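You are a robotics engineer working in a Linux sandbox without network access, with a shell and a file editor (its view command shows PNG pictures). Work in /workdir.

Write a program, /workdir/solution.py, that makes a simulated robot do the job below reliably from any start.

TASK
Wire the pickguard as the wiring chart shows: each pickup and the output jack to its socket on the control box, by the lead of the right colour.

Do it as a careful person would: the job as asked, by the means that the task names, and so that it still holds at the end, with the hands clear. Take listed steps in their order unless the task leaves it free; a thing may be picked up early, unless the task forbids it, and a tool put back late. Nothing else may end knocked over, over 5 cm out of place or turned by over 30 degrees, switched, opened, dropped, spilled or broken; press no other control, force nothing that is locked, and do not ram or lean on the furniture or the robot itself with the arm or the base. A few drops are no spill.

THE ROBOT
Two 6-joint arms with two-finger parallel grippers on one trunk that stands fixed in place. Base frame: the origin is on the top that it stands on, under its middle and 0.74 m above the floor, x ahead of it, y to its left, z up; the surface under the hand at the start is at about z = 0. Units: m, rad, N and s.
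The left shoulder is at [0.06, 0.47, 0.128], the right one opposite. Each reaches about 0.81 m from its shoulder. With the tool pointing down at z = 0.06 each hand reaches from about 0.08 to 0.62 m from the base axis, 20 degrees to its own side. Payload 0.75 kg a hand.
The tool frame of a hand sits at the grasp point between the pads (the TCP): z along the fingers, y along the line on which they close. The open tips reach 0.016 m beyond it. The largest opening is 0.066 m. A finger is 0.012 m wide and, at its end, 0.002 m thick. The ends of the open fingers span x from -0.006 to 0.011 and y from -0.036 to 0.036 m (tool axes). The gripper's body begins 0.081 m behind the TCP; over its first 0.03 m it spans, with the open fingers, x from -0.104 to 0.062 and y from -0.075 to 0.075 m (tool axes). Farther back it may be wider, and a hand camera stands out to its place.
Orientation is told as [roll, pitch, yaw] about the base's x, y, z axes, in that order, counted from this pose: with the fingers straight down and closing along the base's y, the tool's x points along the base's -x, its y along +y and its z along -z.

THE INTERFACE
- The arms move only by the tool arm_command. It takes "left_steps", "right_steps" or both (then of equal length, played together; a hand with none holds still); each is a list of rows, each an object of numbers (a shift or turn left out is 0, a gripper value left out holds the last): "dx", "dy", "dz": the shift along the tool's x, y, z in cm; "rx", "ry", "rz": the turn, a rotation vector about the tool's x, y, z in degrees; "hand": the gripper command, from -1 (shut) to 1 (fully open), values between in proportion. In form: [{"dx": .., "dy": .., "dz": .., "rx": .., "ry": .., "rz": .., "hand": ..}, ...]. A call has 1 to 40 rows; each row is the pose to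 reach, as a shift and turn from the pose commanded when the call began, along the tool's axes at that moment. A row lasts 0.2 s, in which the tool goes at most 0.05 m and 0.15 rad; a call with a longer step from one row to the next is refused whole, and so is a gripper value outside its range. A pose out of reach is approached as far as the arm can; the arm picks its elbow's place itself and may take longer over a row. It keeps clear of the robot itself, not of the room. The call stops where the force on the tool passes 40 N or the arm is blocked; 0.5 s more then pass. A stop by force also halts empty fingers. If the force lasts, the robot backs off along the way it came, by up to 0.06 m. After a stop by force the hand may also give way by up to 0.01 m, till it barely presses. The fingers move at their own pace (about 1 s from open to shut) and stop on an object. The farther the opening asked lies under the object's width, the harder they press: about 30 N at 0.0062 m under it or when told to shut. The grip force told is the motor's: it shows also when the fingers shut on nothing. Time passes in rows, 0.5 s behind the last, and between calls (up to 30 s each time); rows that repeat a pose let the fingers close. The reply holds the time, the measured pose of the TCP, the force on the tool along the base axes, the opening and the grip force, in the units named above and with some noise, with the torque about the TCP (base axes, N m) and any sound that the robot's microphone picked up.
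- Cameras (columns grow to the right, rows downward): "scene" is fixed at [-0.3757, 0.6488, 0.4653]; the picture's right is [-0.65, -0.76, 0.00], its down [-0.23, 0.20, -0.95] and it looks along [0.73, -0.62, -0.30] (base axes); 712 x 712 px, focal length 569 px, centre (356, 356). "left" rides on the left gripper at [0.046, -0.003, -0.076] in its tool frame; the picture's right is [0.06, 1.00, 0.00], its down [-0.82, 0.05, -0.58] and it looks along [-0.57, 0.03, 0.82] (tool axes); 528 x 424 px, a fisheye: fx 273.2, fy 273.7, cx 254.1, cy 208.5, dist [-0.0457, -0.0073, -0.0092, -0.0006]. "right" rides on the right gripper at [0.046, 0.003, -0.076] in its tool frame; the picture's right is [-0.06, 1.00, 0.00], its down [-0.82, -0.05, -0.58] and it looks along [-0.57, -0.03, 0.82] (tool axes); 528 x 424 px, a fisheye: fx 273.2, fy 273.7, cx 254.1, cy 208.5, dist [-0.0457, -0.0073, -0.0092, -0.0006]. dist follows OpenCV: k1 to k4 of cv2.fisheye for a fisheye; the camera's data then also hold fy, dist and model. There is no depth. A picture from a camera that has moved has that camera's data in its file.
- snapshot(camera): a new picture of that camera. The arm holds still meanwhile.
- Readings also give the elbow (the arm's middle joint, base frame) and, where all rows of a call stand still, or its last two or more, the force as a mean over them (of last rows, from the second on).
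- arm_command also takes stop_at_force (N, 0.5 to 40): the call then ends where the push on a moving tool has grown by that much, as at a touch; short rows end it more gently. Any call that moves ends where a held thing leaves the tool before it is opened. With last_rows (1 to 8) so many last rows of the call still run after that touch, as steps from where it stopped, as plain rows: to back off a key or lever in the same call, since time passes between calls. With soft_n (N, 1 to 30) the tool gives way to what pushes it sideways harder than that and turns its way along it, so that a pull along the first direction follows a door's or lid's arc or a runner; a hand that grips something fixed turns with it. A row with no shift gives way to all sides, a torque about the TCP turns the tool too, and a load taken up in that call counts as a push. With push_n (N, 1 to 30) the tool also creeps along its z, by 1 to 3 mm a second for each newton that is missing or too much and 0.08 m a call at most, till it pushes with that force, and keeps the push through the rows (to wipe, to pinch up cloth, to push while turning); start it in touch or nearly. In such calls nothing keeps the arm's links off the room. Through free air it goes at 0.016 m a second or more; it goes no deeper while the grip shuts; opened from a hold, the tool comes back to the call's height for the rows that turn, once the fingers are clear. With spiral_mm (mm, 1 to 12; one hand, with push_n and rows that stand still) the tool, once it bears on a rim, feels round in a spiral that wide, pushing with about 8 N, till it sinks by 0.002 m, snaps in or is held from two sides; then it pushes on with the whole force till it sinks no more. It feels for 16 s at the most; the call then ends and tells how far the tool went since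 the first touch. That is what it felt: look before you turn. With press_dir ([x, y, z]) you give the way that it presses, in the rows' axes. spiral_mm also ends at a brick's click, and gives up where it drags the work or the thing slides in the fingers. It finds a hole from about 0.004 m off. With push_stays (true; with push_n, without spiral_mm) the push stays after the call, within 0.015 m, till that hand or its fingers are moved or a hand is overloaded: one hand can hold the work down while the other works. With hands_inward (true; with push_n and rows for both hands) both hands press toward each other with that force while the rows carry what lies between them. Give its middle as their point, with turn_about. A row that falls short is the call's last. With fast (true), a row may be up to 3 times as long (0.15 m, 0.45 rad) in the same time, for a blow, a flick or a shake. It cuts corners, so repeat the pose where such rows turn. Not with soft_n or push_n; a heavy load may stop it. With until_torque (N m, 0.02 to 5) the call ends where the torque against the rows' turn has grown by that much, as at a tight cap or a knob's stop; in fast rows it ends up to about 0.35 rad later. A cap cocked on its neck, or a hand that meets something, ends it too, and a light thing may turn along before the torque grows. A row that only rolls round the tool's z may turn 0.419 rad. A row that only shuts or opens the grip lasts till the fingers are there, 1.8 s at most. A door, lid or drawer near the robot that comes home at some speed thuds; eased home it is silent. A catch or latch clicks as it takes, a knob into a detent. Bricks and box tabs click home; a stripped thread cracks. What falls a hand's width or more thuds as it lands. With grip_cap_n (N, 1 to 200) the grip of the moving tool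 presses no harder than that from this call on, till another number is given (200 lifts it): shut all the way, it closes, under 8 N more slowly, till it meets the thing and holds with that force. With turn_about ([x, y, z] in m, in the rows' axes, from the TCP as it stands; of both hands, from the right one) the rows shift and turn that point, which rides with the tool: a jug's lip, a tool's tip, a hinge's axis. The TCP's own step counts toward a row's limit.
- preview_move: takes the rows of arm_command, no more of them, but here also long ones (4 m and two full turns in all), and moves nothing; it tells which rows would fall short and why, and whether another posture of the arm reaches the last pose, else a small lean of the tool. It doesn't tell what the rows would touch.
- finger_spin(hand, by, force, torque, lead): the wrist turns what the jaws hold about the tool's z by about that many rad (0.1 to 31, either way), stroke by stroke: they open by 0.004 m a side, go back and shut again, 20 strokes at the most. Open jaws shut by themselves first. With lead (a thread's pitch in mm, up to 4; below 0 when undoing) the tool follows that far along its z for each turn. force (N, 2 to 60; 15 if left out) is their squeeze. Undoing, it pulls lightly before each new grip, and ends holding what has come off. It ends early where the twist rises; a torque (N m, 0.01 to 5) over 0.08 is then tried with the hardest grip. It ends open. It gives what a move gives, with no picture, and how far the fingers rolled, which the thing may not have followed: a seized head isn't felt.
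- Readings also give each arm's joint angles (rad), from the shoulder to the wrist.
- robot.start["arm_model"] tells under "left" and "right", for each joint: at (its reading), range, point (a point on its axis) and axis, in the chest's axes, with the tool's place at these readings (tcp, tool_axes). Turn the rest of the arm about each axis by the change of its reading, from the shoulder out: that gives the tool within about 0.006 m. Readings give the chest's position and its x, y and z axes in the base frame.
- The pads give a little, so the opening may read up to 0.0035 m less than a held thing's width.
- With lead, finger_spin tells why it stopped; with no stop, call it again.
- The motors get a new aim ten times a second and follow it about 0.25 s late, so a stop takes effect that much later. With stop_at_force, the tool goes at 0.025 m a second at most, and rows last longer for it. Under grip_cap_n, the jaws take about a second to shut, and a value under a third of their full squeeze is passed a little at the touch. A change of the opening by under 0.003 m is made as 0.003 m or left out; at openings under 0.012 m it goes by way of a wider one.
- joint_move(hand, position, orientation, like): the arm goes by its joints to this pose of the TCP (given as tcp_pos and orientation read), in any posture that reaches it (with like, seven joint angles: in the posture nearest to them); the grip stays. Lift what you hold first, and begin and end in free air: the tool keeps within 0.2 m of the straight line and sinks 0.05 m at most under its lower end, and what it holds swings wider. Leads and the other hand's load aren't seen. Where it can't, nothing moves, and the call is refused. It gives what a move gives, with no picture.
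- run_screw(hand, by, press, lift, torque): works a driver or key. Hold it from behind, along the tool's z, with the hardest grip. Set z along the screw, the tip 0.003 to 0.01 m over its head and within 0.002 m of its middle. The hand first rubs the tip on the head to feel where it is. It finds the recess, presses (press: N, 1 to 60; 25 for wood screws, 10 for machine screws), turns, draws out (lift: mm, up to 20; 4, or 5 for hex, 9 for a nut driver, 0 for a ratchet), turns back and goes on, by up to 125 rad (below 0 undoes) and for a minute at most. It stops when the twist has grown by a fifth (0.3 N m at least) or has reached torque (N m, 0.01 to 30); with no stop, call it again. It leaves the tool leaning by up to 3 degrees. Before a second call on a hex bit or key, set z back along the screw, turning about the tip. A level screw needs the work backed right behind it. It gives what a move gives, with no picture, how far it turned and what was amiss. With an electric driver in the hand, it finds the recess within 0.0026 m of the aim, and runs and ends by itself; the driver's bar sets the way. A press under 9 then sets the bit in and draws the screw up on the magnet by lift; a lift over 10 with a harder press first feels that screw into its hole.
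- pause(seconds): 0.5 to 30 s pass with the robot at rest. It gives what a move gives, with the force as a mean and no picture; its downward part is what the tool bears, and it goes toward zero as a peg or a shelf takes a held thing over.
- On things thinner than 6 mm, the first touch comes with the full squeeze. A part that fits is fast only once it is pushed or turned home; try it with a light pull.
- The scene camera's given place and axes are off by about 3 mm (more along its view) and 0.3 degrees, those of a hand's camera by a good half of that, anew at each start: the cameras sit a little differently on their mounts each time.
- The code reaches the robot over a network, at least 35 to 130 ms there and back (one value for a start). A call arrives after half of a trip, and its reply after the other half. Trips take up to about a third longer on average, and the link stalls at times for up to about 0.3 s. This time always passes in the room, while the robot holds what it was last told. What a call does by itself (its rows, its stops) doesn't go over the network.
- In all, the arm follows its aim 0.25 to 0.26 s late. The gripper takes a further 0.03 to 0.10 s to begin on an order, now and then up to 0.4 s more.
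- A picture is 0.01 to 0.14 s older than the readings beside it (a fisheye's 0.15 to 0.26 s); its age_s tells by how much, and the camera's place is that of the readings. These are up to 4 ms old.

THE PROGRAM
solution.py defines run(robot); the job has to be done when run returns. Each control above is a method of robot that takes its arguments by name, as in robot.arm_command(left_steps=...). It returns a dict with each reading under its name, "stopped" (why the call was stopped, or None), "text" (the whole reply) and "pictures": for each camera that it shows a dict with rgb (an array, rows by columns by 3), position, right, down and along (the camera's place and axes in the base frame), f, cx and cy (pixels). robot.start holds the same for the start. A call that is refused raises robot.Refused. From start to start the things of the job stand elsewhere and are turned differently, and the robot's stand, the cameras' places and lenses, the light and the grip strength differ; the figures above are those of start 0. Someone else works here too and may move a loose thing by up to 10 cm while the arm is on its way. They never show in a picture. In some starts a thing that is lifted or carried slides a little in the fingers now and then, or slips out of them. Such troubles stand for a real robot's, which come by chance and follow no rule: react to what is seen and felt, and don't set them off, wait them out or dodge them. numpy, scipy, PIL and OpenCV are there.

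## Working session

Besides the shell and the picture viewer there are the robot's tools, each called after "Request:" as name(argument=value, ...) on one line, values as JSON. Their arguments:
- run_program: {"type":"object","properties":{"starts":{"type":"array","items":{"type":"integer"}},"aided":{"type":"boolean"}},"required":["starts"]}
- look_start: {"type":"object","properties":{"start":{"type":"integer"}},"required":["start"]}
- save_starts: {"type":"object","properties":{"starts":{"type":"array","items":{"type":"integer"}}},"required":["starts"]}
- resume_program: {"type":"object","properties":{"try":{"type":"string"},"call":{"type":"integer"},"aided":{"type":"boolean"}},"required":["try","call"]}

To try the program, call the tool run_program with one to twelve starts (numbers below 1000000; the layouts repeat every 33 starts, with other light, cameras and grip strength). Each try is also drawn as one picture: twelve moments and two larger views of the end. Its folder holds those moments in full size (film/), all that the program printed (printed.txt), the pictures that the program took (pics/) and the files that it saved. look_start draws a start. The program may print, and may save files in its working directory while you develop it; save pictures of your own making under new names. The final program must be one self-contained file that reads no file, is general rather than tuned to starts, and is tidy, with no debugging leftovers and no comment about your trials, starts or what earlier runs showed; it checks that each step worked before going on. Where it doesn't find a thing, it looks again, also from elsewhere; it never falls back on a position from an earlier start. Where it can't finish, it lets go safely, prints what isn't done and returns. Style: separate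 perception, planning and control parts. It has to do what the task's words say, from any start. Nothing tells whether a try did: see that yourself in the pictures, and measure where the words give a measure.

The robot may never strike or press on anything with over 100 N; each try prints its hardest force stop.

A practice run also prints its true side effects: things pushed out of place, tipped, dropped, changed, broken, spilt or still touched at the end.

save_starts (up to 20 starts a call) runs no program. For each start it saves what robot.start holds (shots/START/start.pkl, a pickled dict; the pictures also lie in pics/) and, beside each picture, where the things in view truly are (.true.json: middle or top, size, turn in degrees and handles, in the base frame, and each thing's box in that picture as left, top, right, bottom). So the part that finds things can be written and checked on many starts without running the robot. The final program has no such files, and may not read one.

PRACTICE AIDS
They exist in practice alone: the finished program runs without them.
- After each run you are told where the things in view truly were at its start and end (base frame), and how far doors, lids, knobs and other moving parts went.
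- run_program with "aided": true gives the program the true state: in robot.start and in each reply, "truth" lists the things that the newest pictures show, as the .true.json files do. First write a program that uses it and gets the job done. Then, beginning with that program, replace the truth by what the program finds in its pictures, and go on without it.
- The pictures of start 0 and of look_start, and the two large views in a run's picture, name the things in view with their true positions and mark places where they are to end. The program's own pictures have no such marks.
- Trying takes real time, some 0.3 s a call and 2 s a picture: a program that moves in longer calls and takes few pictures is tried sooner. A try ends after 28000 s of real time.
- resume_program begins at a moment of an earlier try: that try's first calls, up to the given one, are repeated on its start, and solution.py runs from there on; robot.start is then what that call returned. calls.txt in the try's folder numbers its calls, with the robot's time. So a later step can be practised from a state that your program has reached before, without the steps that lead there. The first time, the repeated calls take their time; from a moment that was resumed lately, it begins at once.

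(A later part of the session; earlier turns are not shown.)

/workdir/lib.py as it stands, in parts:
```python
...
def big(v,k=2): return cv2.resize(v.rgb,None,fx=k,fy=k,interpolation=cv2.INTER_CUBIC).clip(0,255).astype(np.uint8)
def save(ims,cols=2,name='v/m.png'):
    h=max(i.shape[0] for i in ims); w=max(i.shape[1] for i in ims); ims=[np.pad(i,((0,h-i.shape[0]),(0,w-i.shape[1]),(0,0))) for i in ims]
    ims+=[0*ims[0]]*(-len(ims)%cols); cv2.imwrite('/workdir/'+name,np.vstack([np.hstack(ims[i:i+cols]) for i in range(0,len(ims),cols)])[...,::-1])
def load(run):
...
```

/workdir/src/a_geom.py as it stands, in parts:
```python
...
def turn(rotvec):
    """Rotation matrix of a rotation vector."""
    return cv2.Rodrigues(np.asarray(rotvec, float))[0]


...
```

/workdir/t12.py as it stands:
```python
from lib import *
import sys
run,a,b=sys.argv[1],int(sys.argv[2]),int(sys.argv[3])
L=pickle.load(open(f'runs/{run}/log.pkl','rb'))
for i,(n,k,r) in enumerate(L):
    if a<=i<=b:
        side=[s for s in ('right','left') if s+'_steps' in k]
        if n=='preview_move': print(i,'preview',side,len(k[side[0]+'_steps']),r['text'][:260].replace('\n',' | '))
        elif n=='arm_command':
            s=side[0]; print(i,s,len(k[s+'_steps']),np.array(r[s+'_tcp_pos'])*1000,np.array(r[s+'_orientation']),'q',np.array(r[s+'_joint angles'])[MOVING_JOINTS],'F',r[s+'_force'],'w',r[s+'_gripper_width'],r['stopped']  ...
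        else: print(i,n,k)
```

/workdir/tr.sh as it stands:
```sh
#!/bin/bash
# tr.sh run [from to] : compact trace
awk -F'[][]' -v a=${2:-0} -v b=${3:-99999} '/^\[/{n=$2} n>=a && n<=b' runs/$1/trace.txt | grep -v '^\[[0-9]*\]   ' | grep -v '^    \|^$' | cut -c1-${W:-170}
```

```bash
cd /workdir && python3 - <<'E'
from lib import *
L=pickle.load(open('runs/018_start8/log.pkl','rb'))
last={}
for i,(n,k,r) in enumerate(L):
    if n=='snapshot' or i==0:
        T=r.get('truth',[])
        if i==0: print([(t['name'],np.round(t['centre'],3).tolist() if 'centre' in t else None,t.get('size')) for t in T])
        for t in T:
            if 'brace' in t['name']:
                key=(t['name'],tuple(np.round(t['centre'],3)),t.get('tilt'))
                if key not in last: last[key]=i; print(i,key)
E
tail -30 runs/018_start8/printed.txt
```

```text
[('white lead', [0.419, 0.137, 0.002], None), ('white plug', [0.334, 0.079, 0.005], [0.01, 0.01, 0.047]), ('white plug', [0.318, 0.118, 0.005], [0.01, 0.01, 0.047]), ('yellow lead', [0.137, -0.239, 0.002], None), ('yellow plug', [0.136, -0.146, 0.005], [0.01, 0.01, 0.047]), ('yellow plug', [0.177, -0.156, 0.005], [0.01, 0.01, 0.047]), ('blue lead', [0.245, -0.38, 0.002], None), ('blue plug', [0.203, -0.32, 0.005], [0.01, 0.01, 0.047]), ('blue plug', [0.239, -0.298, 0.005], [0.01, 0.01, 0.047]), ('red lead', [0.312, -0.454, 0.002], None), ('red plug', [0.254, -0.478, 0.005], [0.01, 0.01, 0.047]), ('red plug', [0.236, -0.44, 0.005], [0.01, 0.01, 0.047]), ('bracing leaflet', [0.583, 0.545, 0.133], [0.42, 0.193, 0.265]), ('long tone bar', [0.265, 0.32, 0.007], [0.14, 0.006, 0.013]), ('bridge plate', [0.385, 0.26, 0.01], [0.024, 0.108, 0.004]), ('plate rest', [0.385, 0.26, 0.004], [0.054, 0.04, 0.008])]
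6 ('finger brace', (np.float64(0.24), np.float64(0.24), np.float64(0.005)), 0)
53 ('finger brace', (np.float64(0.245), np.float64(0.205), np.float64(0.005)), 0)
585 ('finger brace', (np.float64(0.21), np.float64(0.173), np.float64(0.003)), 90)
617 ('finger brace', (np.float64(0.228), np.float64(-0.073), np.float64(0.003)), 90)
636 ('finger brace', (np.float64(0.234), np.float64(-0.078), np.float64(0.003)), 90)
678 ('finger brace', (np.float64(0.236), np.float64(-0.078), np.float64(0.003)), 90)
All four leads are plugged in as the chart shows.
```

```bash
cd /workdir && python3 - <<'E'
from lib import *
L,H,V,b=load('018_start8')
for v in V:
    if 500<v.n<620: print(v.n,v.hand.side,[(t['name'],np.round(t['centre'],3).tolist(),t['yaw'],t['tilt']) for t in v.truth if 'brace' in t['name'] or 'white' in t['name']])
ims=[big(v,1.3) for v in V if 540<v.n<600][-9:]
print([v.n for v in V if 540<v.n<600][-9:])
save(ims,3)
E
./tr.sh 018_start8 500 580
```

```text
[506] shut 0.0092 [  0.09  -0.18 -10.46] (0.1 0.0 -11.0 y0 p0.3 s0.00)
[513] held red OUT 0.0092 (0.1 0.0 -11.0 y0 p0.3 s0.00) hand [ 292.68 -316.4    49.88] TRUE [ 295. -317.   40.] y0 t90
[517] glide [-2.55 -0.62 -0.43]
[543] gap OUT [ -0.76   0.31 -16.95] [0.99]
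[549] search white ['(317.2 120.3 5.0 y205 p0.0 s0.97)', '(333.7 81.7 5.0 y203 p0.0 s0.91)', '(312.8 298.9 5.0 y79 p0.0 s0.59)']
[563] inspect 3 (317.5 121.1 7.4 y203 p-4.3 s0.77) TRUE [318. 118.   5.] y202 t90
[563] grasp left False 0 [ 0.    0.   -2.74] 0.0 0.022 blocked 0.0
[573] shut 0.0092 [  0.16   0.25 -11.22] (0.2 0.0 -11.0 y0 p0.0 s0.00)
[577] laid [198.69  24.93  16.79] [ 0.01  0.01 -1.05] 0.0088Traceback (most recent call last):
  File "<stdin>", line 4, in <module>
KeyError: 'yaw'
```

View /workdir/v/m.png

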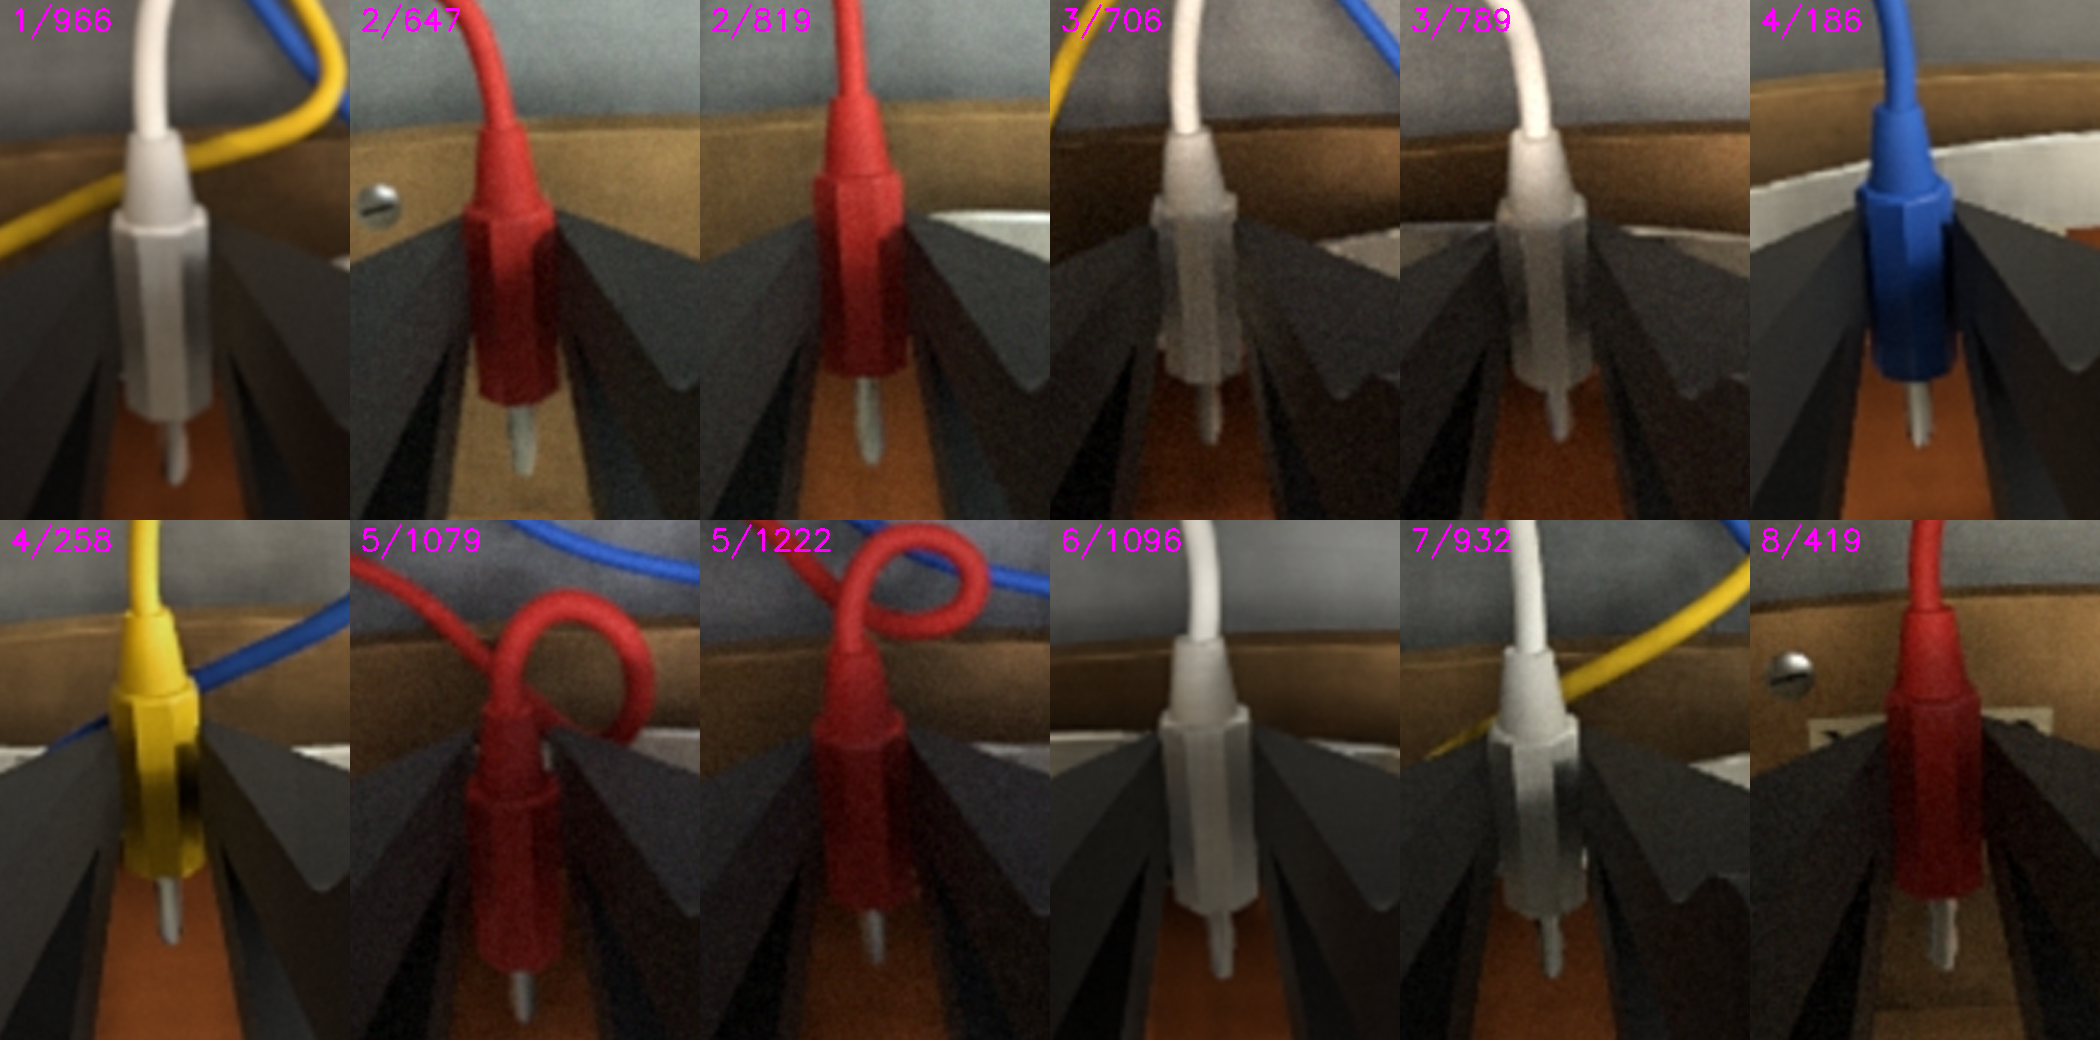

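```bash
cd /workdir && python3 - <<'E'
from lib import *
L,H,V,b=load('018_start8')
for v in V:
    if 540<v.n<620: print(v.n,v.hand.side,[(t['name'],np.round(t['centre'],3).tolist(),t.get('yaw'),t.get('tilt')) for t in v.truth if 'brace' in t['name'] or 'white' in t['name']])
ims=[big(v,1.2) for v in V if 544<v.n<590][:6]
print([v.n for v in V if 544<v.n<590][:6])
save(ims,3)
E
```

```text
543 right [('white lead', [0.419, 0.137, 0.002], None, None), ('white plug', [0.334, 0.079, 0.005], 113.0, 90), ('white plug', [0.318, 0.118, 0.005], 112.0, 90), ('finger brace', [0.24, 0.24, 0.005], 0.0, 0)]
549 left [('white lead', [0.419, 0.137, 0.002], None, None), ('white plug', [0.334, 0.079, 0.005], 113.0, 90), ('white plug', [0.318, 0.118, 0.005], 112.0, 90), ('finger brace', [0.245, 0.205, 0.005], -2.0, 0), ('finger brace', [0.24, 0.24, 0.005], 0.0, 0)]
555 left [('white lead', [0.419, 0.137, 0.002], None, None), ('white plug', [0.334, 0.079, 0.005], 113.0, 90), ('white plug', [0.318, 0.118, 0.005], 112.0, 90), ('finger brace', [0.245, 0.205, 0.005], -2.0, 0), ('finger brace', [0.24, 0.24, 0.005], 0.0, 0)]
559 left [('white lead', [0.419, 0.137, 0.002], None, None), ('white plug', [0.334, 0.079, 0.005], 113.0, 90), ('white plug', [0.318, 0.118, 0.005], 112.0, 90), ('finger brace', [0.245, 0.205, 0.005], -2.0, 0), ('finger brace', [0.24, 0.24, 0.005], 0.0, 0)]
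563 left [('white lead', [0.419, 0.137, 0.002], None, None), ('white plug', [0.334, 0.079, 0.005], 113.0, 90), ('white plug', [0.318, 0.118, 0.005], 112.0, 90), ('finger brace', [0.245, 0.205, 0.005], -2.0, 0), ('finger brace', [0.24, 0.24, 0.005], 0.0, 0)]
585 right [('white lead', [0.224, 0.129, 0.002], None, None), ('white plug', [0.33, 0.065, 0.005], -134.0, 90), ('white plug', [0.203, 0.021, 0.005], -165.0, 90), ('finger brace', [0.21, 0.173, 0.003], -24.0, 90), ('finger brace', [0.24, 0.24, 0.005], 0.0, 0)]
590 right [('white lead', [0.224, 0.129, 0.002], None, None), ('white plug', [0.33, 0.065, 0.005], -134.0, 90), ('white plug', [0.203, 0.021, 0.005], -165.0, 90), ('finger brace', [0.21, 0.173, 0.003], -24.0, 90), ('finger brace', [0.24, 0.24, 0.005], 0.0, 0)]
594 right [('white lead', [0.224, 0.129, 0.002], None, None), ('white plug', [0.33, 0.065, 0.005], -134.0, 90), ('white plug', [0.203, 0.021, 0.005], -165.0, 90), ('finger brace', [0.21, 0.173, 0.003], -24.0, 90), ('finger brace', [0.24, 0.24, 0.005], 0.0, 0)]
598 right [('white lead', [0.224, 0.129, 0.002], None, None), ('white plug', [0.33, 0.065, 0.005], -134.0, 90), ('white plug', [0.203, 0.021, 0.005], -165.0, 90), ('finger brace', [0.21, 0.173, 0.003], -24.0, 90), ('finger brace', [0.24, 0.24, 0.005], 0.0, 0)]
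617 right [('white lead', [0.238, -0.093, 0.011], None, None), ('white plug', [0.314, 0.052, 0.005], -47.0, 90), ('white plug', [0.297, -0.215, 0.037], -90.0, 90), ('finger brace', [0.228, -0.073, 0.003], 56.0, 90), ('finger brace', [0.24, 0.24, 0.005], 0.0, 0)]
[549, 555, 559, 563, 585]
```

View /workdir/v/m.png

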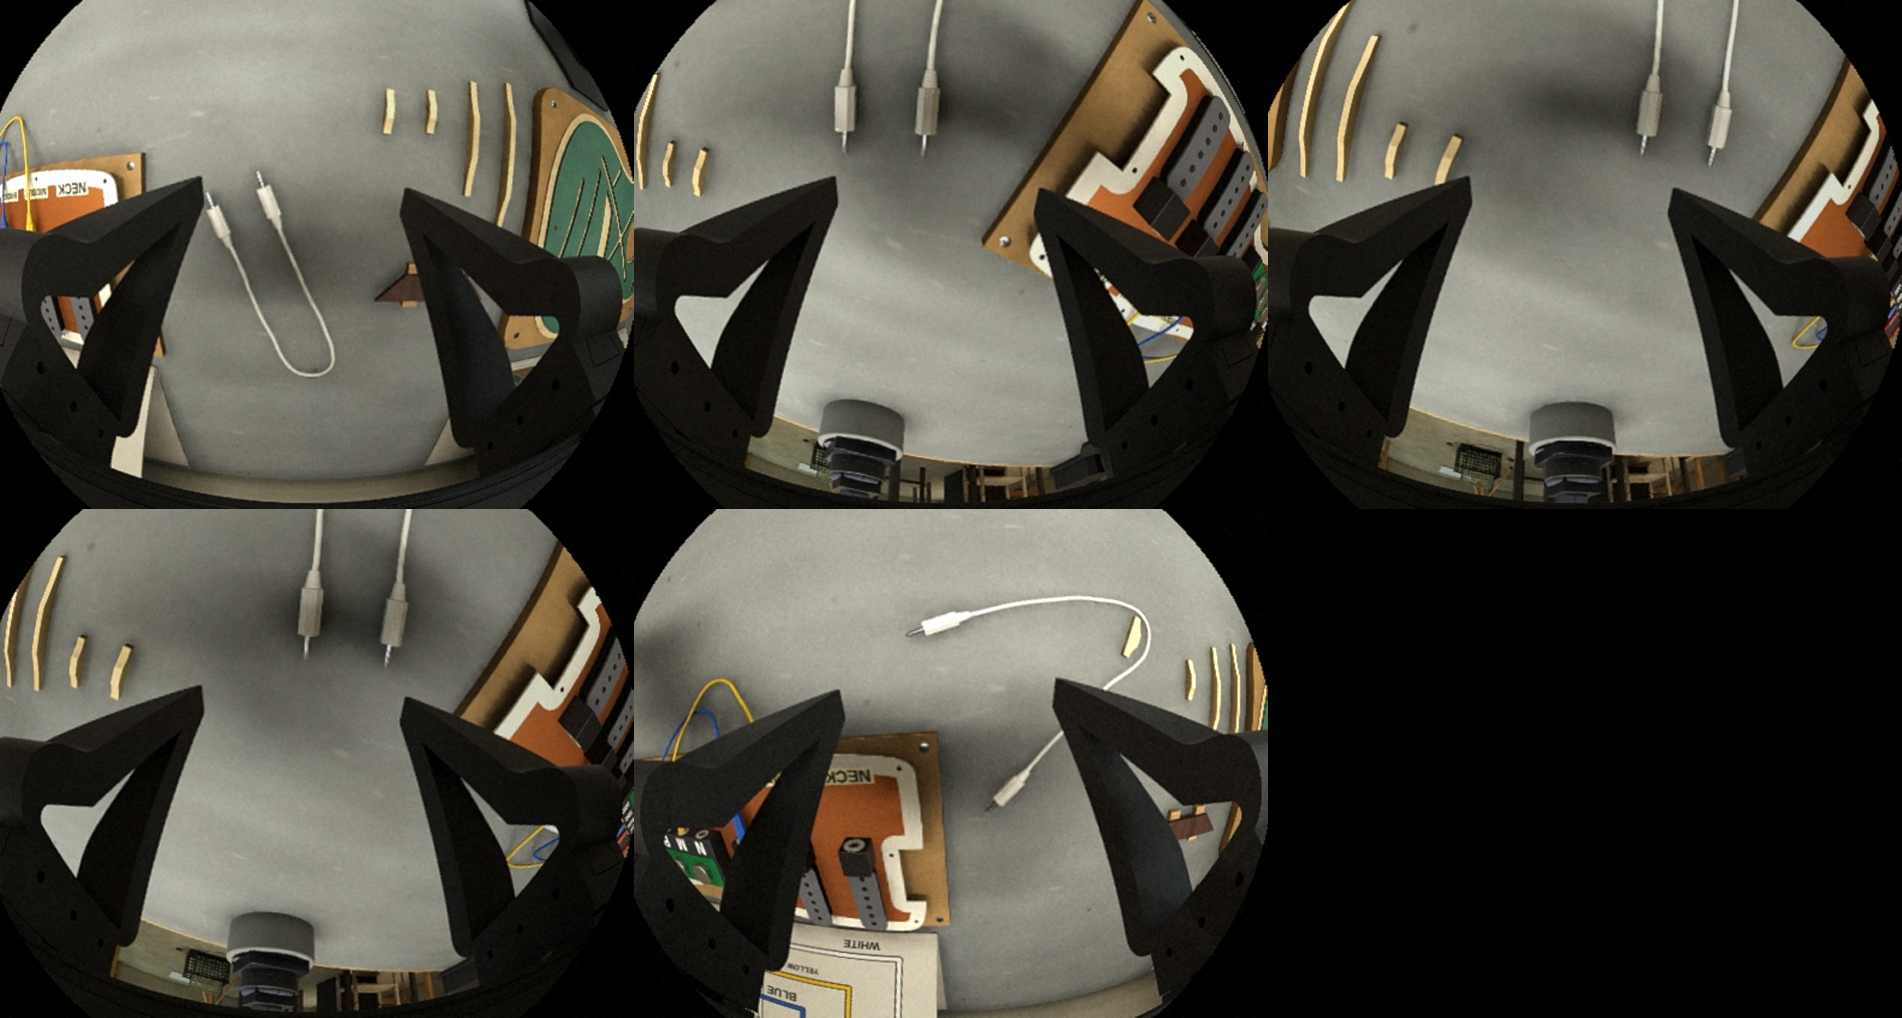

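```bash
cd /workdir && W=150 ./tr.sh 018_start1 470 1400 | grep -v 'File\|Traceback\|~~\|\^^' | head -120
```

```text
[470] gap JACK [-1.03 -0.57 -2.4 ] [1.]
[474] search red ['(229.3 -445.6 5.0 y242 p0.0 s0.95)']
[487] STOP stops so far: 2, the hardest at 41 N
[493] inspect 3 (229.9 -444.9 6.6 y243 p-6.3 s0.92) TRUE [ 221. -448.    6.] y243 t90
[493] grasp right False -0.4 [ 0.   -0.4  -2.05] 0.0 0.022 blocked 0.0
[503] STOP stopped in row 1 (right hand): the force on the tool passed its limit at 43 N (the readings are from after the stop); the commanded pose is
[504] shut 0.0095 [  0.09  -0.85 -14.59] (0.1 0.0 -12.6 y0 p22.8 s0.00)
[509] laid [ 288.2  -429.81   18.52] [ 0.   -0.4  -1.05] 0.0095
[515] search red ['(290.7 -437.5 5.0 y279 p0.0 s0.95)']
[528] inspect 3 (290.5 -438.1 6.4 y279 p-0.7 s0.97) TRUE [ 283. -441.    6.] y-80 t90
[528] grasp right False 0 [ 0.    0.   -1.41] 0.0 0.022 blocked 0.0
[538] shut 0.0096 [  0.11   0.35 -11.05] (0.1 0.0 -11.0 y0 p0.0 s0.00)
[545] held red OUT 0.0095 (0.1 0.0 -11.0 y0 p0.0 s0.00) hand [ 351.88 -267.43   47.91] TRUE [ 345. -269.   38.] y0 t90
[549] glide [-3.81 -0.65  0.61]
[570] gap OUT [-0.78  0.3   1.  ] [1.]
[576] search white ['(402.2 185.4 5.0 y200 p0.0 s0.96)', '(388.3 225.5 5.0 y201 p0.0 s0.85)']
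[590] inspect 3 (402.5 184.0 7.6 y198 p-3.3 s0.91) TRUE [391. 183.   5.] y198 t90
[590] grasp left False 0 [ 0.    0.   -2.82] 0.0 0.022 blocked 0.0
[601] shut 0.009 [  1.4    0.46 -10.64] (1.4 0.0 -11.0 y0 p-0.0 s0.00)
[605] laid [264.57 -14.68  15.74] [ 0.02  0.01 -1.05] 0.009
[640] search white ['(261.8 -16.1 5.0 y253 p0.0 s0.99)', '(367.4 245.2 5.0 y86 p0.0 s0.97)', '(331.5 -94.2 5.0 y266 p0.0 s0.51)', '(403.1 80.0 5.0 y28
[653] inspect 3 (263.9 -15.2 7.3 y252 p-2.8 s0.76) TRUE [252. -17.   5.] y253 t90
[653] grasp left False 0 [ 0.    0.   -1.89] 0.0 0.022 blocked 0.0
[666] shut 0.0092 [ -2.83   0.73 -10.73] (-2.8 0.0 -11.0 y0 p0.2 s0.00)
[671] laid [262.76 -13.47  16.42] [-0.   -0.   -1.04] 0.009
[706] search white ['(257.3 -11.0 5.0 y254 p0.0 s1.00)', '(366.0 245.5 5.0 y76 p0.0 s0.96)', '(397.6 84.9 5.0 y288 p0.0 s0.60)']
[721] inspect 3 (257.1 -10.0 5.8 y253 p-1.6 s0.82) TRUE [247. -15.   5.] y253 t90
[721] grasp right True 0 [0.   0.   1.27] 0.0 0.022 blocked 0.0
[734] shut 0.009 [  0.33  -5.78 -10.59] (0.3 0.0 -11.0 y0 p-0.1 s0.00)
[738] laid [265.1  -13.86  16.17] [0.   0.   2.09] 0.009
[772] search white ['(265.6 -14.9 5.0 y259 p0.0 s1.00)', '(364.9 245.6 5.0 y78 p0.0 s0.95)']
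[785] inspect 3 (360.6 245.1 8.3 y78 p-3.5 s0.97) TRUE [354. 247.   5.] y79 t90
[785] grasp left False 0 [0.   0.   1.36] 0.0 0.022 blocked 0.0
[795] shut 0.009 [  0.46  -2.   -10.86] (0.5 0.0 -11.0 y0 p-0.4 s0.00)
[799] laid [204.94  14.79  16.73] [-0.   -0.02  1.05] 0.009
[894] search white ['(200.3 21.0 5.0 y134 p0.0 s1.00)', '(263.2 -61.0 5.0 y252 p0.0 s0.99)', '(326.1 -117.8 5.0 y249 p0.0 s0.59)', '(338.0 -547.7 5.0 
[915] inspect 3 (263.0 -60.9 5.9 y251 p-0.2 s0.75) TRUE [254. -65.   5.] y253 t90
[915] grasp right True 0 [0.   0.   1.23] 0.0 0.022 blocked 0.0
[925] shut 0.009 [ -0.94  -4.33 -10.52] (-0.9 0.0 -11.0 y0 p0.3 s0.00)
[929] laid [263.29 -76.65  19.07] [-0.   -0.    2.09] 0.009
[936] search white ['(262.8 -80.3 5.0 y267 p0.0 s1.00)', '(192.9 18.6 5.0 y129 p0.0 s0.99)']
[949] inspect 3 (263.0 -79.5 7.5 y267 p-2.0 s1.00) TRUE [254. -84.   5.] y267 t90
[949] grasp right False 0 [ 0.    0.   -1.62] 0.0 0.022 blocked 0.0
[959] shut 0.009 [  2.67   4.77 -10.57] (2.7 0.0 -11.0 y0 p-0.4 s0.00)
[966] held white N 0.009 (2.7 0.0 -11.0 y0 p-0.4 s0.00) hand [ 349.51 -165.29   48.8 ] TRUE [ 343. -167.   38.] y0 t90
[970] glide [-3.67 -0.59 -0.36]
[992] gap N [-0.78  0.67 12.66] [0.96]
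[996] search white ['(179.3 12.7 5.0 y79 p0.0 s0.99)']
[1009] inspect 3 (179.8 13.2 7.3 y77 p-2.5 s0.92) TRUE [171.  14.   5.] y77 t90
[1009] grasp right False 0 [0.   0.   1.35] 0.0 0.022 blocked 0.0
[1021] search white ['(179.1 12.9 5.0 y80 p0.0 s0.99)']
[1034] inspect 3 (179.5 13.0 7.6 y78 p-4.4 s0.91) TRUE [171.  14.   5.] y77 t90
[1034] grasp right False 0 [0.   0.   1.36] 0.0 0.022 blocked 0.0
[1044] shut 0.0095 [ -0.59  -4.04 -10.86] (-0.6 0.0 -11.0 y0 p0.0 s0.00)
[1051] held white NECK 0.0094 (-0.6 0.0 -11.0 y0 p0.0 s0.00) hand [351.55   1.79  49.79] TRUE [345.   0.  40.] y0 t90
[1055] glide [-2.51  0.06  2.12]
[1077] gap NECK [-0.7  0.3  8.4] [1.]
[1081] gap B [-0.73  0.38 -2.53] [0.99]
[1085] gap BRIDGE [-0.42  0.28 12.54] [1.]
[1089] gap M [-0.12  0.34 -8.43] [1.]
[1093] gap MIDDLE [-0.69  0.51 -1.95] [1.]
<run_path>.Unreachable
```

```bash
cd /workdir && python3 - <<'E'
import json,glob,numpy as np,cv2
im=np.full((760,1300,3),255,np.uint8)
P=lambda p:(int(650-p[1]*1000),int(700-p[0]*1000))
cols={'white':(120,120,120),'yellow':(0,190,220),'blue':(255,0,0),'red':(0,0,255)}
for s in range(33):
    T={}
    for f in glob.glob(f'shots/{s}/pics/*.true.json'):
        d=json.load(open(f)); d=d['things'] if isinstance(d,dict) else d
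        for t in d:
            if 'centre' in t: T[(t['name'],tuple(t['centre']))]=t
    for (n,c),t in T.items():
        if n.endswith(' plug'):
            lead=[np.array(k[1]) for k in T if k[0]==n.split()[0]+' lead']
            a=np.radians(t['yaw']+90); d=np.array([np.cos(a),np.sin(a),0])
            cv2.line(im,P(np.array(c)-.02*d),P(np.array(c)+.025*d),cols[n.split()[0]],1); cv2.circle(im,P(np.array(c)+.025*d),2,cols[n.split()[0]],-1)
        elif 'brace' in n or 'bar' in n or 'plate' in n: cv2.circle(im,P(c),3,(0,120,0),-1)
        elif n.endswith(' lead'): cv2.circle(im,P(c),3,cols[n.split()[0]],1)
        elif s==0: cv2.putText(im,n[:14],P(c),0,.4,(0,0,0))
for x in range(0,8): cv2.line(im,P((x/10,.65)),P((x/10,-.65)),(225,225,225))
for y in range(-6,7): cv2.line(im,P((0,y/10)),P((.7,y/10)),(225,225,225)); cv2.putText(im,str(y/10),P((-.02,y/10)),0,.4,(0,0,0))
cv2.imwrite('v/m.png',im)
E
```

```text
(no output)
```

View /workdir/v/m.png

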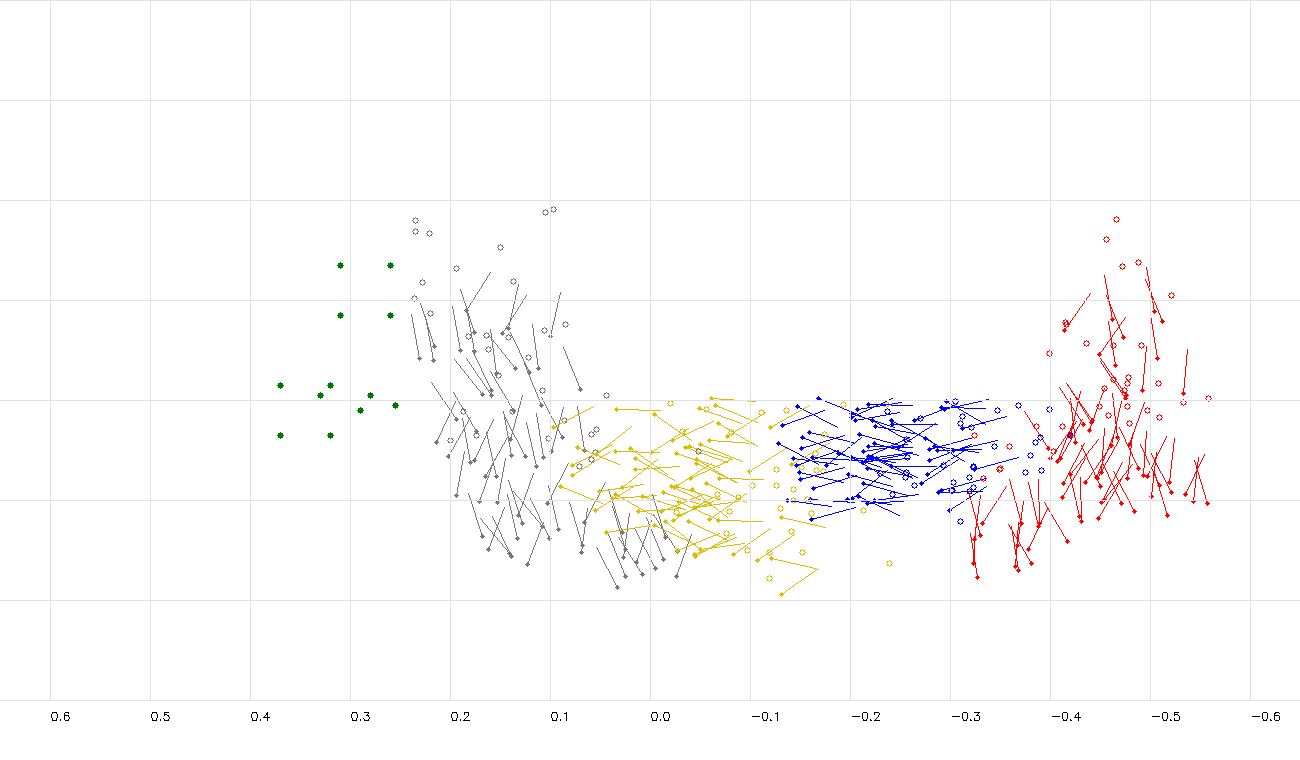

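```bash
cd /workdir && grep -A14 Traceback runs/018_start1/trace.txt | grep 'File\|Trace' | head -12; python3 t12.py 018_start1 1093 1099 | cut -c1-250; echo; W=140 ./tr.sh 018_start2 400 830 | grep -v 'File\|Traceback\|~~\|\^^\|glide' | head -50
```

```text
[1093] Traceback (most recent call last):
  File "solution.py", line 1278, in safely
  File "solution.py", line 1013, in park
  File "solution.py", line 900, in go
1093 snapshot {'camera': 'right'}
1094 right 1 [435.8 -56.4  88.1] [-0.07  0.11  0.02] q [0.82 1.06 0.29 0.03 1.91 0.81] F [5.5, 6.2, -2.0] w 0.0195   | 

[474] search red ['(288.9 -432.3 5.0 y87 p0.0 s0.99)']
[489] inspect 3 (288.9 -431.8 6.2 y89 p-4.9 s0.99) TRUE [ 291. -426.    6.] y85 t93
[489] grasp right False 0 [0.   0.   1.56] 0.0 0.022 blocked 0.007944767
[499] STOP stopped in row 1 (right hand): the force on the tool passed its limit at 40 N (the readings are from after the stop); the command
[499] shut 0.0121 [ -0.22  -2.23 -10.11] (-0.2 0.0 -11.0 y0 p0.0 s0.00)
[506] held red JACK 0.0124 (-0.2 0.0 -11.0 y0 p0.0 s0.00) hand [ 340.26 -362.67   48.71] TRUE [ 288. -428.    6.] y85 t94
[526] gap JACK [12.71  1.02 11.24] [0.04]
[530] gap JACK [-2.91 -0.28  7.  ] [0.]
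[534] gap JACK [-2.91 -0.28  7.  ] [0.]
[614] search red ['(286.4 -434.0 5.0 y88 p0.0 s0.98)']
[629] inspect 3 (285.9 -433.3 6.3 y90 p-5.3 s0.99) TRUE [ 288. -428.    6.] y85 t94
[629] grasp right False 0 [0.   0.   1.57] 0.0 0.022 blocked 0.0028735476
[639] STOP stopped in row 1 (right hand): the force on the tool passed its limit at 40 N (the readings are from after the stop); the command
[640] shut 0.0092 [ -0.02  -1.02 -10.27] (-0.0 0.0 -11.0 y0 p-0.2 s0.00)
[647] held red JACK 0.0092 (-0.0 0.0 -11.0 y0 p-0.2 s0.00) hand [ 339.94 -362.53   48.44] TRUE [ 344. -359.   40.] y-5 t94
[664] held red JACK 0.0092 (-0.0 0.0 -11.0 y0 p-0.2 s0.00) hand [ 340.24 -362.6    51.14] TRUE [ 344. -359.   42.] y-5 t95
[682] held red JACK 0.0092 (-0.0 0.0 -11.0 y0 p-0.2 s0.00) hand [ 338.52 -361.76   48.73] TRUE [ 342. -358.   40.] y-5 t94
[709] gap JACK [-0.79 -0.54 10.33] [1.]
[787] search red ['(293.7 -553.1 5.0 y263 p0.0 s0.67)', '(285.8 -543.8 5.0 y233 p0.0 s0.63)']
[802] inspect 3 (288.1 -562.4 -10.3 y259 p29.8 s0.99) TRUE [ 291. -561.  -10.] y214 t60
[802] grasp right False 0 [ 0.    0.52 -1.76] 0.0 0.022 blocked 0.00058030844
[811] shut 0.0095 [ -1.69  -2.53 -11.02] (-1.7 0.0 -11.0 y0 p0.3 s0.00)
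[819] held red OUT 0.009 (-1.7 0.0 -11.0 y0 p0.3 s0.00) hand [ 342.49 -270.76   49.05] TRUE [ 343. -267.   38.] y12 t103
```

```bash
cd /workdir && python3 - <<'E'
from lib import *
L,H,V,b=load('018_start2')
last=None;sel=[]
for v in V:
    t=sorted([(np.round(t['centre'],3).tolist(),t.get('yaw')+90) for t in v.truth if t['name']=='red plug'])
    if len(t)==2 and t!=last: print(v.n,t); last=t; sel.append(v)
print(H['right'].chain.limits)
ims=[big(v,1.2) for v in sel[1:7]]
save(ims,3)
E
```

```text
6 [([0.405, -0.458, 0.005], 190.0), ([0.413, -0.5, 0.005], 190.0)]
397 [([0.291, -0.426, 0.006], 85.0), ([0.315, -0.538, -0.125], 194.0)]
506 [([0.288, -0.428, 0.006], 85.0), ([0.314, -0.537, -0.125], 196.0)]
647 [([0.295, -0.559, -0.015], 213.0), ([0.344, -0.359, 0.04], -5.0)]
659 [([0.291, -0.56, -0.012], 212.0), ([0.38, -0.359, 0.04], -4.0)]
664 [([0.295, -0.559, -0.015], 219.0), ([0.344, -0.359, 0.042], -5.0)]
677 [([0.291, -0.56, -0.013], 211.0), ([0.38, -0.359, 0.042], -4.0)]
682 [([0.295, -0.559, -0.014], 220.0), ([0.342, -0.358, 0.04], -5.0)]
703 [([0.291, -0.561, -0.01], 214.0), ([0.394, -0.36, 0.039], 0.0)]
819 [([0.343, -0.267, 0.038], 12.0), ([0.393, -0.36, 0.039], 1.0)]
833 [([0.38, -0.267, 0.037], 11.0), ([0.393, -0.36, 0.038], 0.0)]
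838 [([0.342, -0.268, 0.04], 12.0), ([0.393, -0.36, 0.038], 0.0)]
852 [([0.38, -0.268, 0.039], 12.0), ([0.393, -0.36, 0.038], 0.0)]
857 [([0.344, -0.268, 0.037], 12.0), ([0.393, -0.36, 0.038], 0.0)]
871 [([0.38, -0.267, 0.037], 12.0), ([0.393, -0.36, 0.038], 0.0)]
876 [([0.343, -0.268, 0.038], 13.0), ([0.393, -0.36, 0.038], 0.0)]
889 [([0.38, -0.265, 0.037], 12.0), ([0.393, -0.36, 0.038], 0.0)]
895 [([0.343, -0.27, 0.038], 13.0), ([0.393, -0.36, 0.038], 0.0)]
910 [([0.38, -0.269, 0.037], 12.0), ([0.393, -0.36, 0.038], 0.0)]
915 [([0.344, -0.269, 0.042], 13.0), ([0.393, -0.36, 0.038], 0.0)]
929 [([0.381, -0.267, 0.04], 12.0), ([0.393, -0.36, 0.038], 0.0)]
934 [([0.343, -0.269, 0.035], 13.0), ([0.393, -0.36, 0.038], 0.0)]
947 [([0.383, -0.268, 0.034], 11.0), ([0.393, -0.36, 0.038], 0.0)]
958 [([0.278, -0.434, 0.005], 125.0), ([0.393, -0.36, 0.038], 0.0)]
1017 [([0.344, -0.269, 0.038], 180.0), ([0.393, -0.36, 0.038], 0.0)]
1041 [([0.393, -0.36, 0.038], 0.0), ([0.394, -0.268, 0.039], 180.0)]
[[-3.05  3.05]
 [-1.82  1.22]
 [ 0.03  3.11]
 [-3.05  3.05]
 [-1.83  2.2 ]
 [-3.05  3.05]]
```

View /workdir/v/m.png

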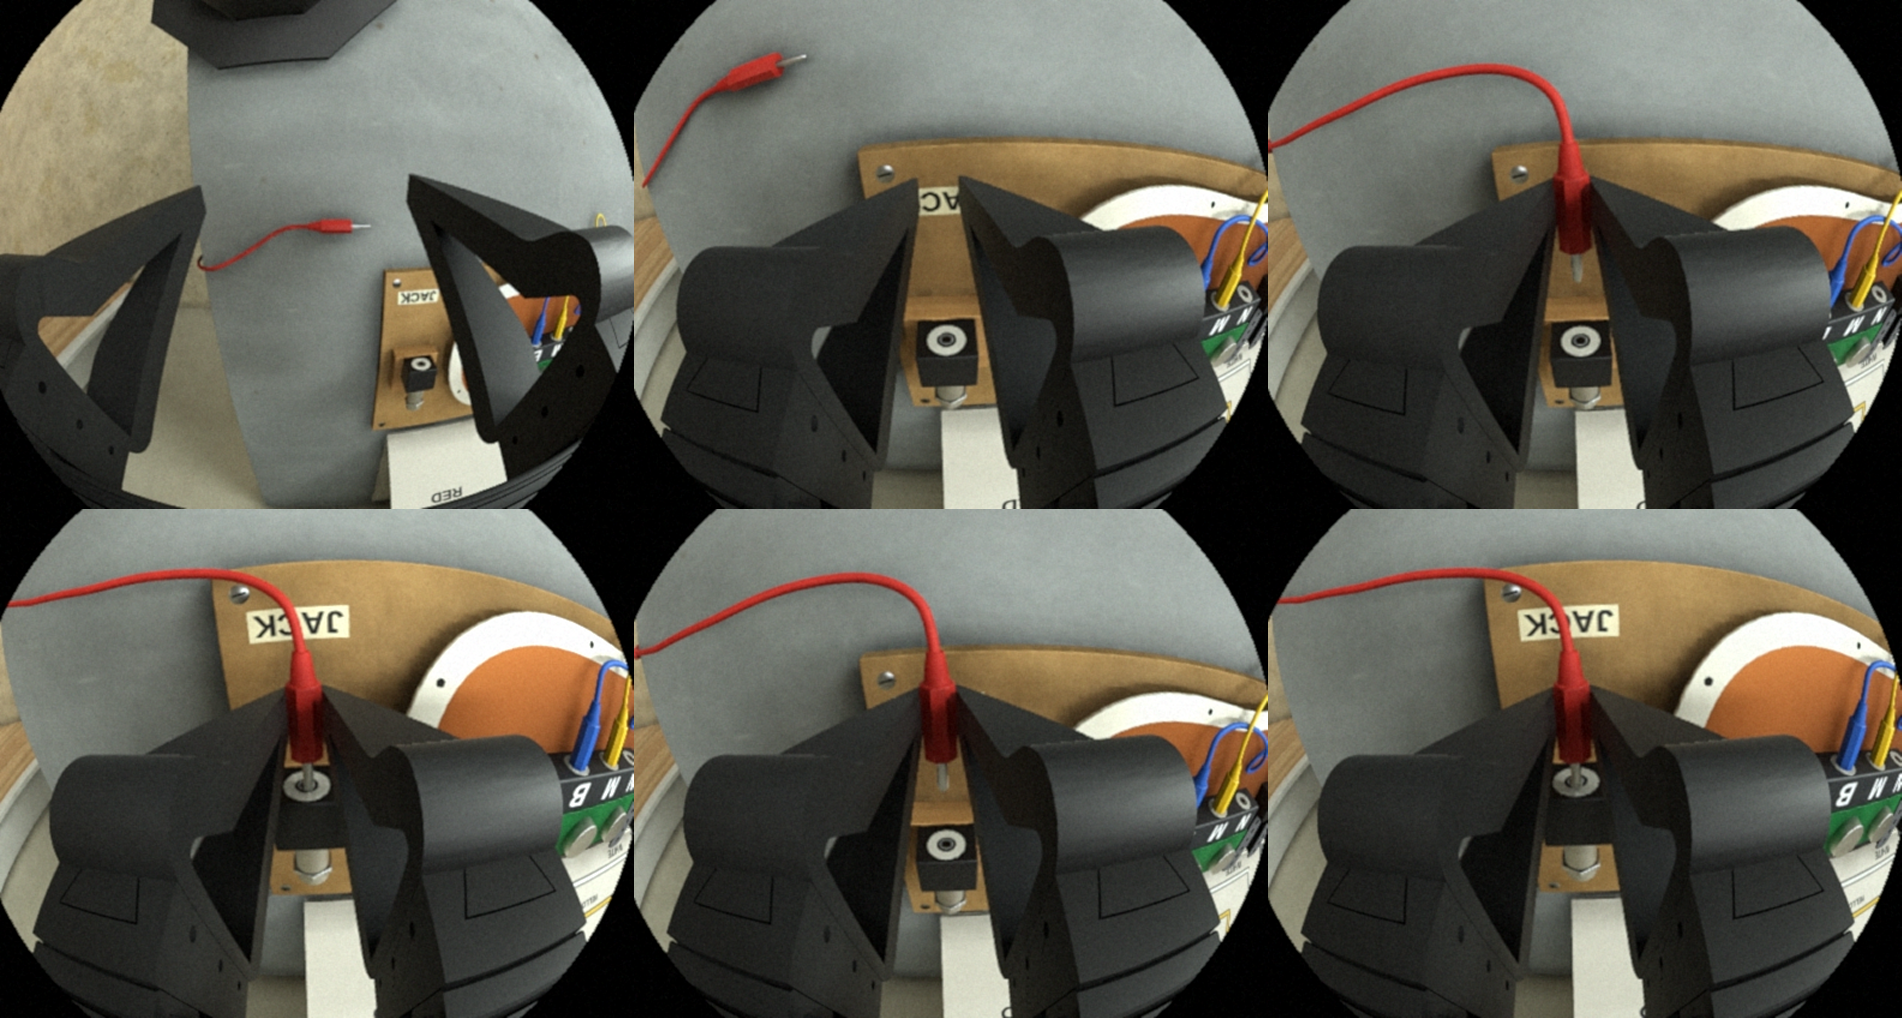

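```bash
cd /workdir && cat t11.py
grep -h -B1 -A12 'glide' runs/018_start2/trace.txt | sed -n '/^\[651\]/,/^\[690\]/p' | cut -c1-130 | head -40
```

```text
from lib import *
import re
D=[]
for s in range(1,9):
    run=f'018_start{s}'; L,H,V,b=load(run); T=open(f'runs/{run}/trace.txt').read().split('\n')
    # true board from final truth is unknown here: use N socket truth by layout
    vs={v.n:v for v in V}
    first=True
    for i,l in enumerate(T):
        if '] shut' in l: first=True; shut=l
        if ' held ' in l:
            n=int(l[1:l.index(']')]); w=l.split(); v=vs[n]
            m=re.search(r'\((\S+) \S+ (\S+) y0 p(\S+)',l); hx,hz,hp=map(float,m.groups())
            pos,ax,_=H['right'].chain.forward(v.q+H['right'].offset)
            t=min([t for t in v.truth if t['name']==w[2]+' plug'] or [None],key=lambda t: 0 if t is None else np.linalg.norm(pos-t['centre']))
            D.append(dict(run=s,n=n,colour=w[2],socket=w[3],width=float(w[4]),prior=(hx,hz,hp),first=first,pos=pos,ax=ax,t=t,rgb=v.rgb.astype(np.uint8),cam=H['right'].camera_on_tool(),hand=H['right']))
            if t: print(s,n,w[2],w[3],w[4],'first' if first else '     ','prior',hx,hz,hp,'true-hand',((np.array(t['centre'])-pos)*1000).round(1),'yaw',t['yaw']+90,'tilt',t['tilt'])
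            first=False
pickle.dump(D,open('held.pkl','wb'))
[651] glide [-2.15 -0.77  0.34]
[652]   push 0.0 0.0 [-0.43 -0.23 -0.31] [-7.2, -3.0, -1.0] 0.0092 
[653]   push 0.0 0.0 [ 0.16  0.13 -0.12] [-8.8, -1.3, -0.4] 0.0092 
[654]   push 2.0 0.0 [ 0.34  0.64 -1.29] [-13.3, -2.9, 0.4] 0.0092 
[655]   push 4.0 0.0 [ 0.31  0.56 -1.28] [-14.1, -2.5, 2.3] 0.0092 
[656]   push 6.0 0.0 [ 0.32  0.65 -1.18] [-15.6, -2.7, -0.3] 0.0092 
[657]   push 8.0 0.0 [ 0.32  0.65 -1.18] [-17.9, -1.9, -0.9] 0.0092 
[664] held red JACK 0.0092 (-0.0 0.0 -11.0 y0 p-0.2 s0.00) hand [ 340.24 -362.6    51.14] TRUE [ 344. -359.   42.] y-5 t95
[668] glide [-3.6  -0.35  1.58]
[669]   push 0.0 0.0 [-1.88 -0.64  1.23] [-6.9, -2.0, -0.2] 0.0092 
[670]   push 0.0 0.0 [-0.03 -0.03  0.8 ] [-7.0, -2.3, -1.1] 0.0092 
[671]   push 0.0 0.0 [0.39 0.11 1.02] [-9.3, -1.3, 1.0] 0.0092 
[672]   push 2.0 0.0 [0.42 0.11 1.03] [-12.5, -2.7, 0.6] 0.0092 
[673]   push 4.0 0.0 [0.38 0.14 0.93] [-10.8, -1.7, 2.2] 0.0092 
[674]   push 6.0 0.0 [0.37 0.14 0.85] [-14.0, -2.1, 2.3] 0.0092 
[675]   push 8.0 0.0 [0.53 0.14 0.78] [-19.3, -2.9, 1.8] 0.0092 
[682] held red JACK 0.0092 (-0.0 0.0 -11.0 y0 p-0.2 s0.00) hand [ 338.52 -361.76   48.73] TRUE [ 342. -358.   40.] y-5 t94
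[686] glide [-2.97 -1.31 -1.89]
[687]   push 0.0 0.0 [-1.81 -1.   -1.32] [-7.6, -2.1, 0.8] 0.0092 
[688]   push 0.0 0.0 [-1.22 -0.7  -1.61] [-6.7, -2.0, 0.1] 0.0092 
[689]   push 2.0 0.0 [ 0.42 -0.38 -1.33] [-8.6, -1.5, 2.7] 0.0092 
[690]   push 2.0 0.0 [ 0.72 -0.06 -2.51] [-10.8, -1.0, -1.4] 0.0092 
```

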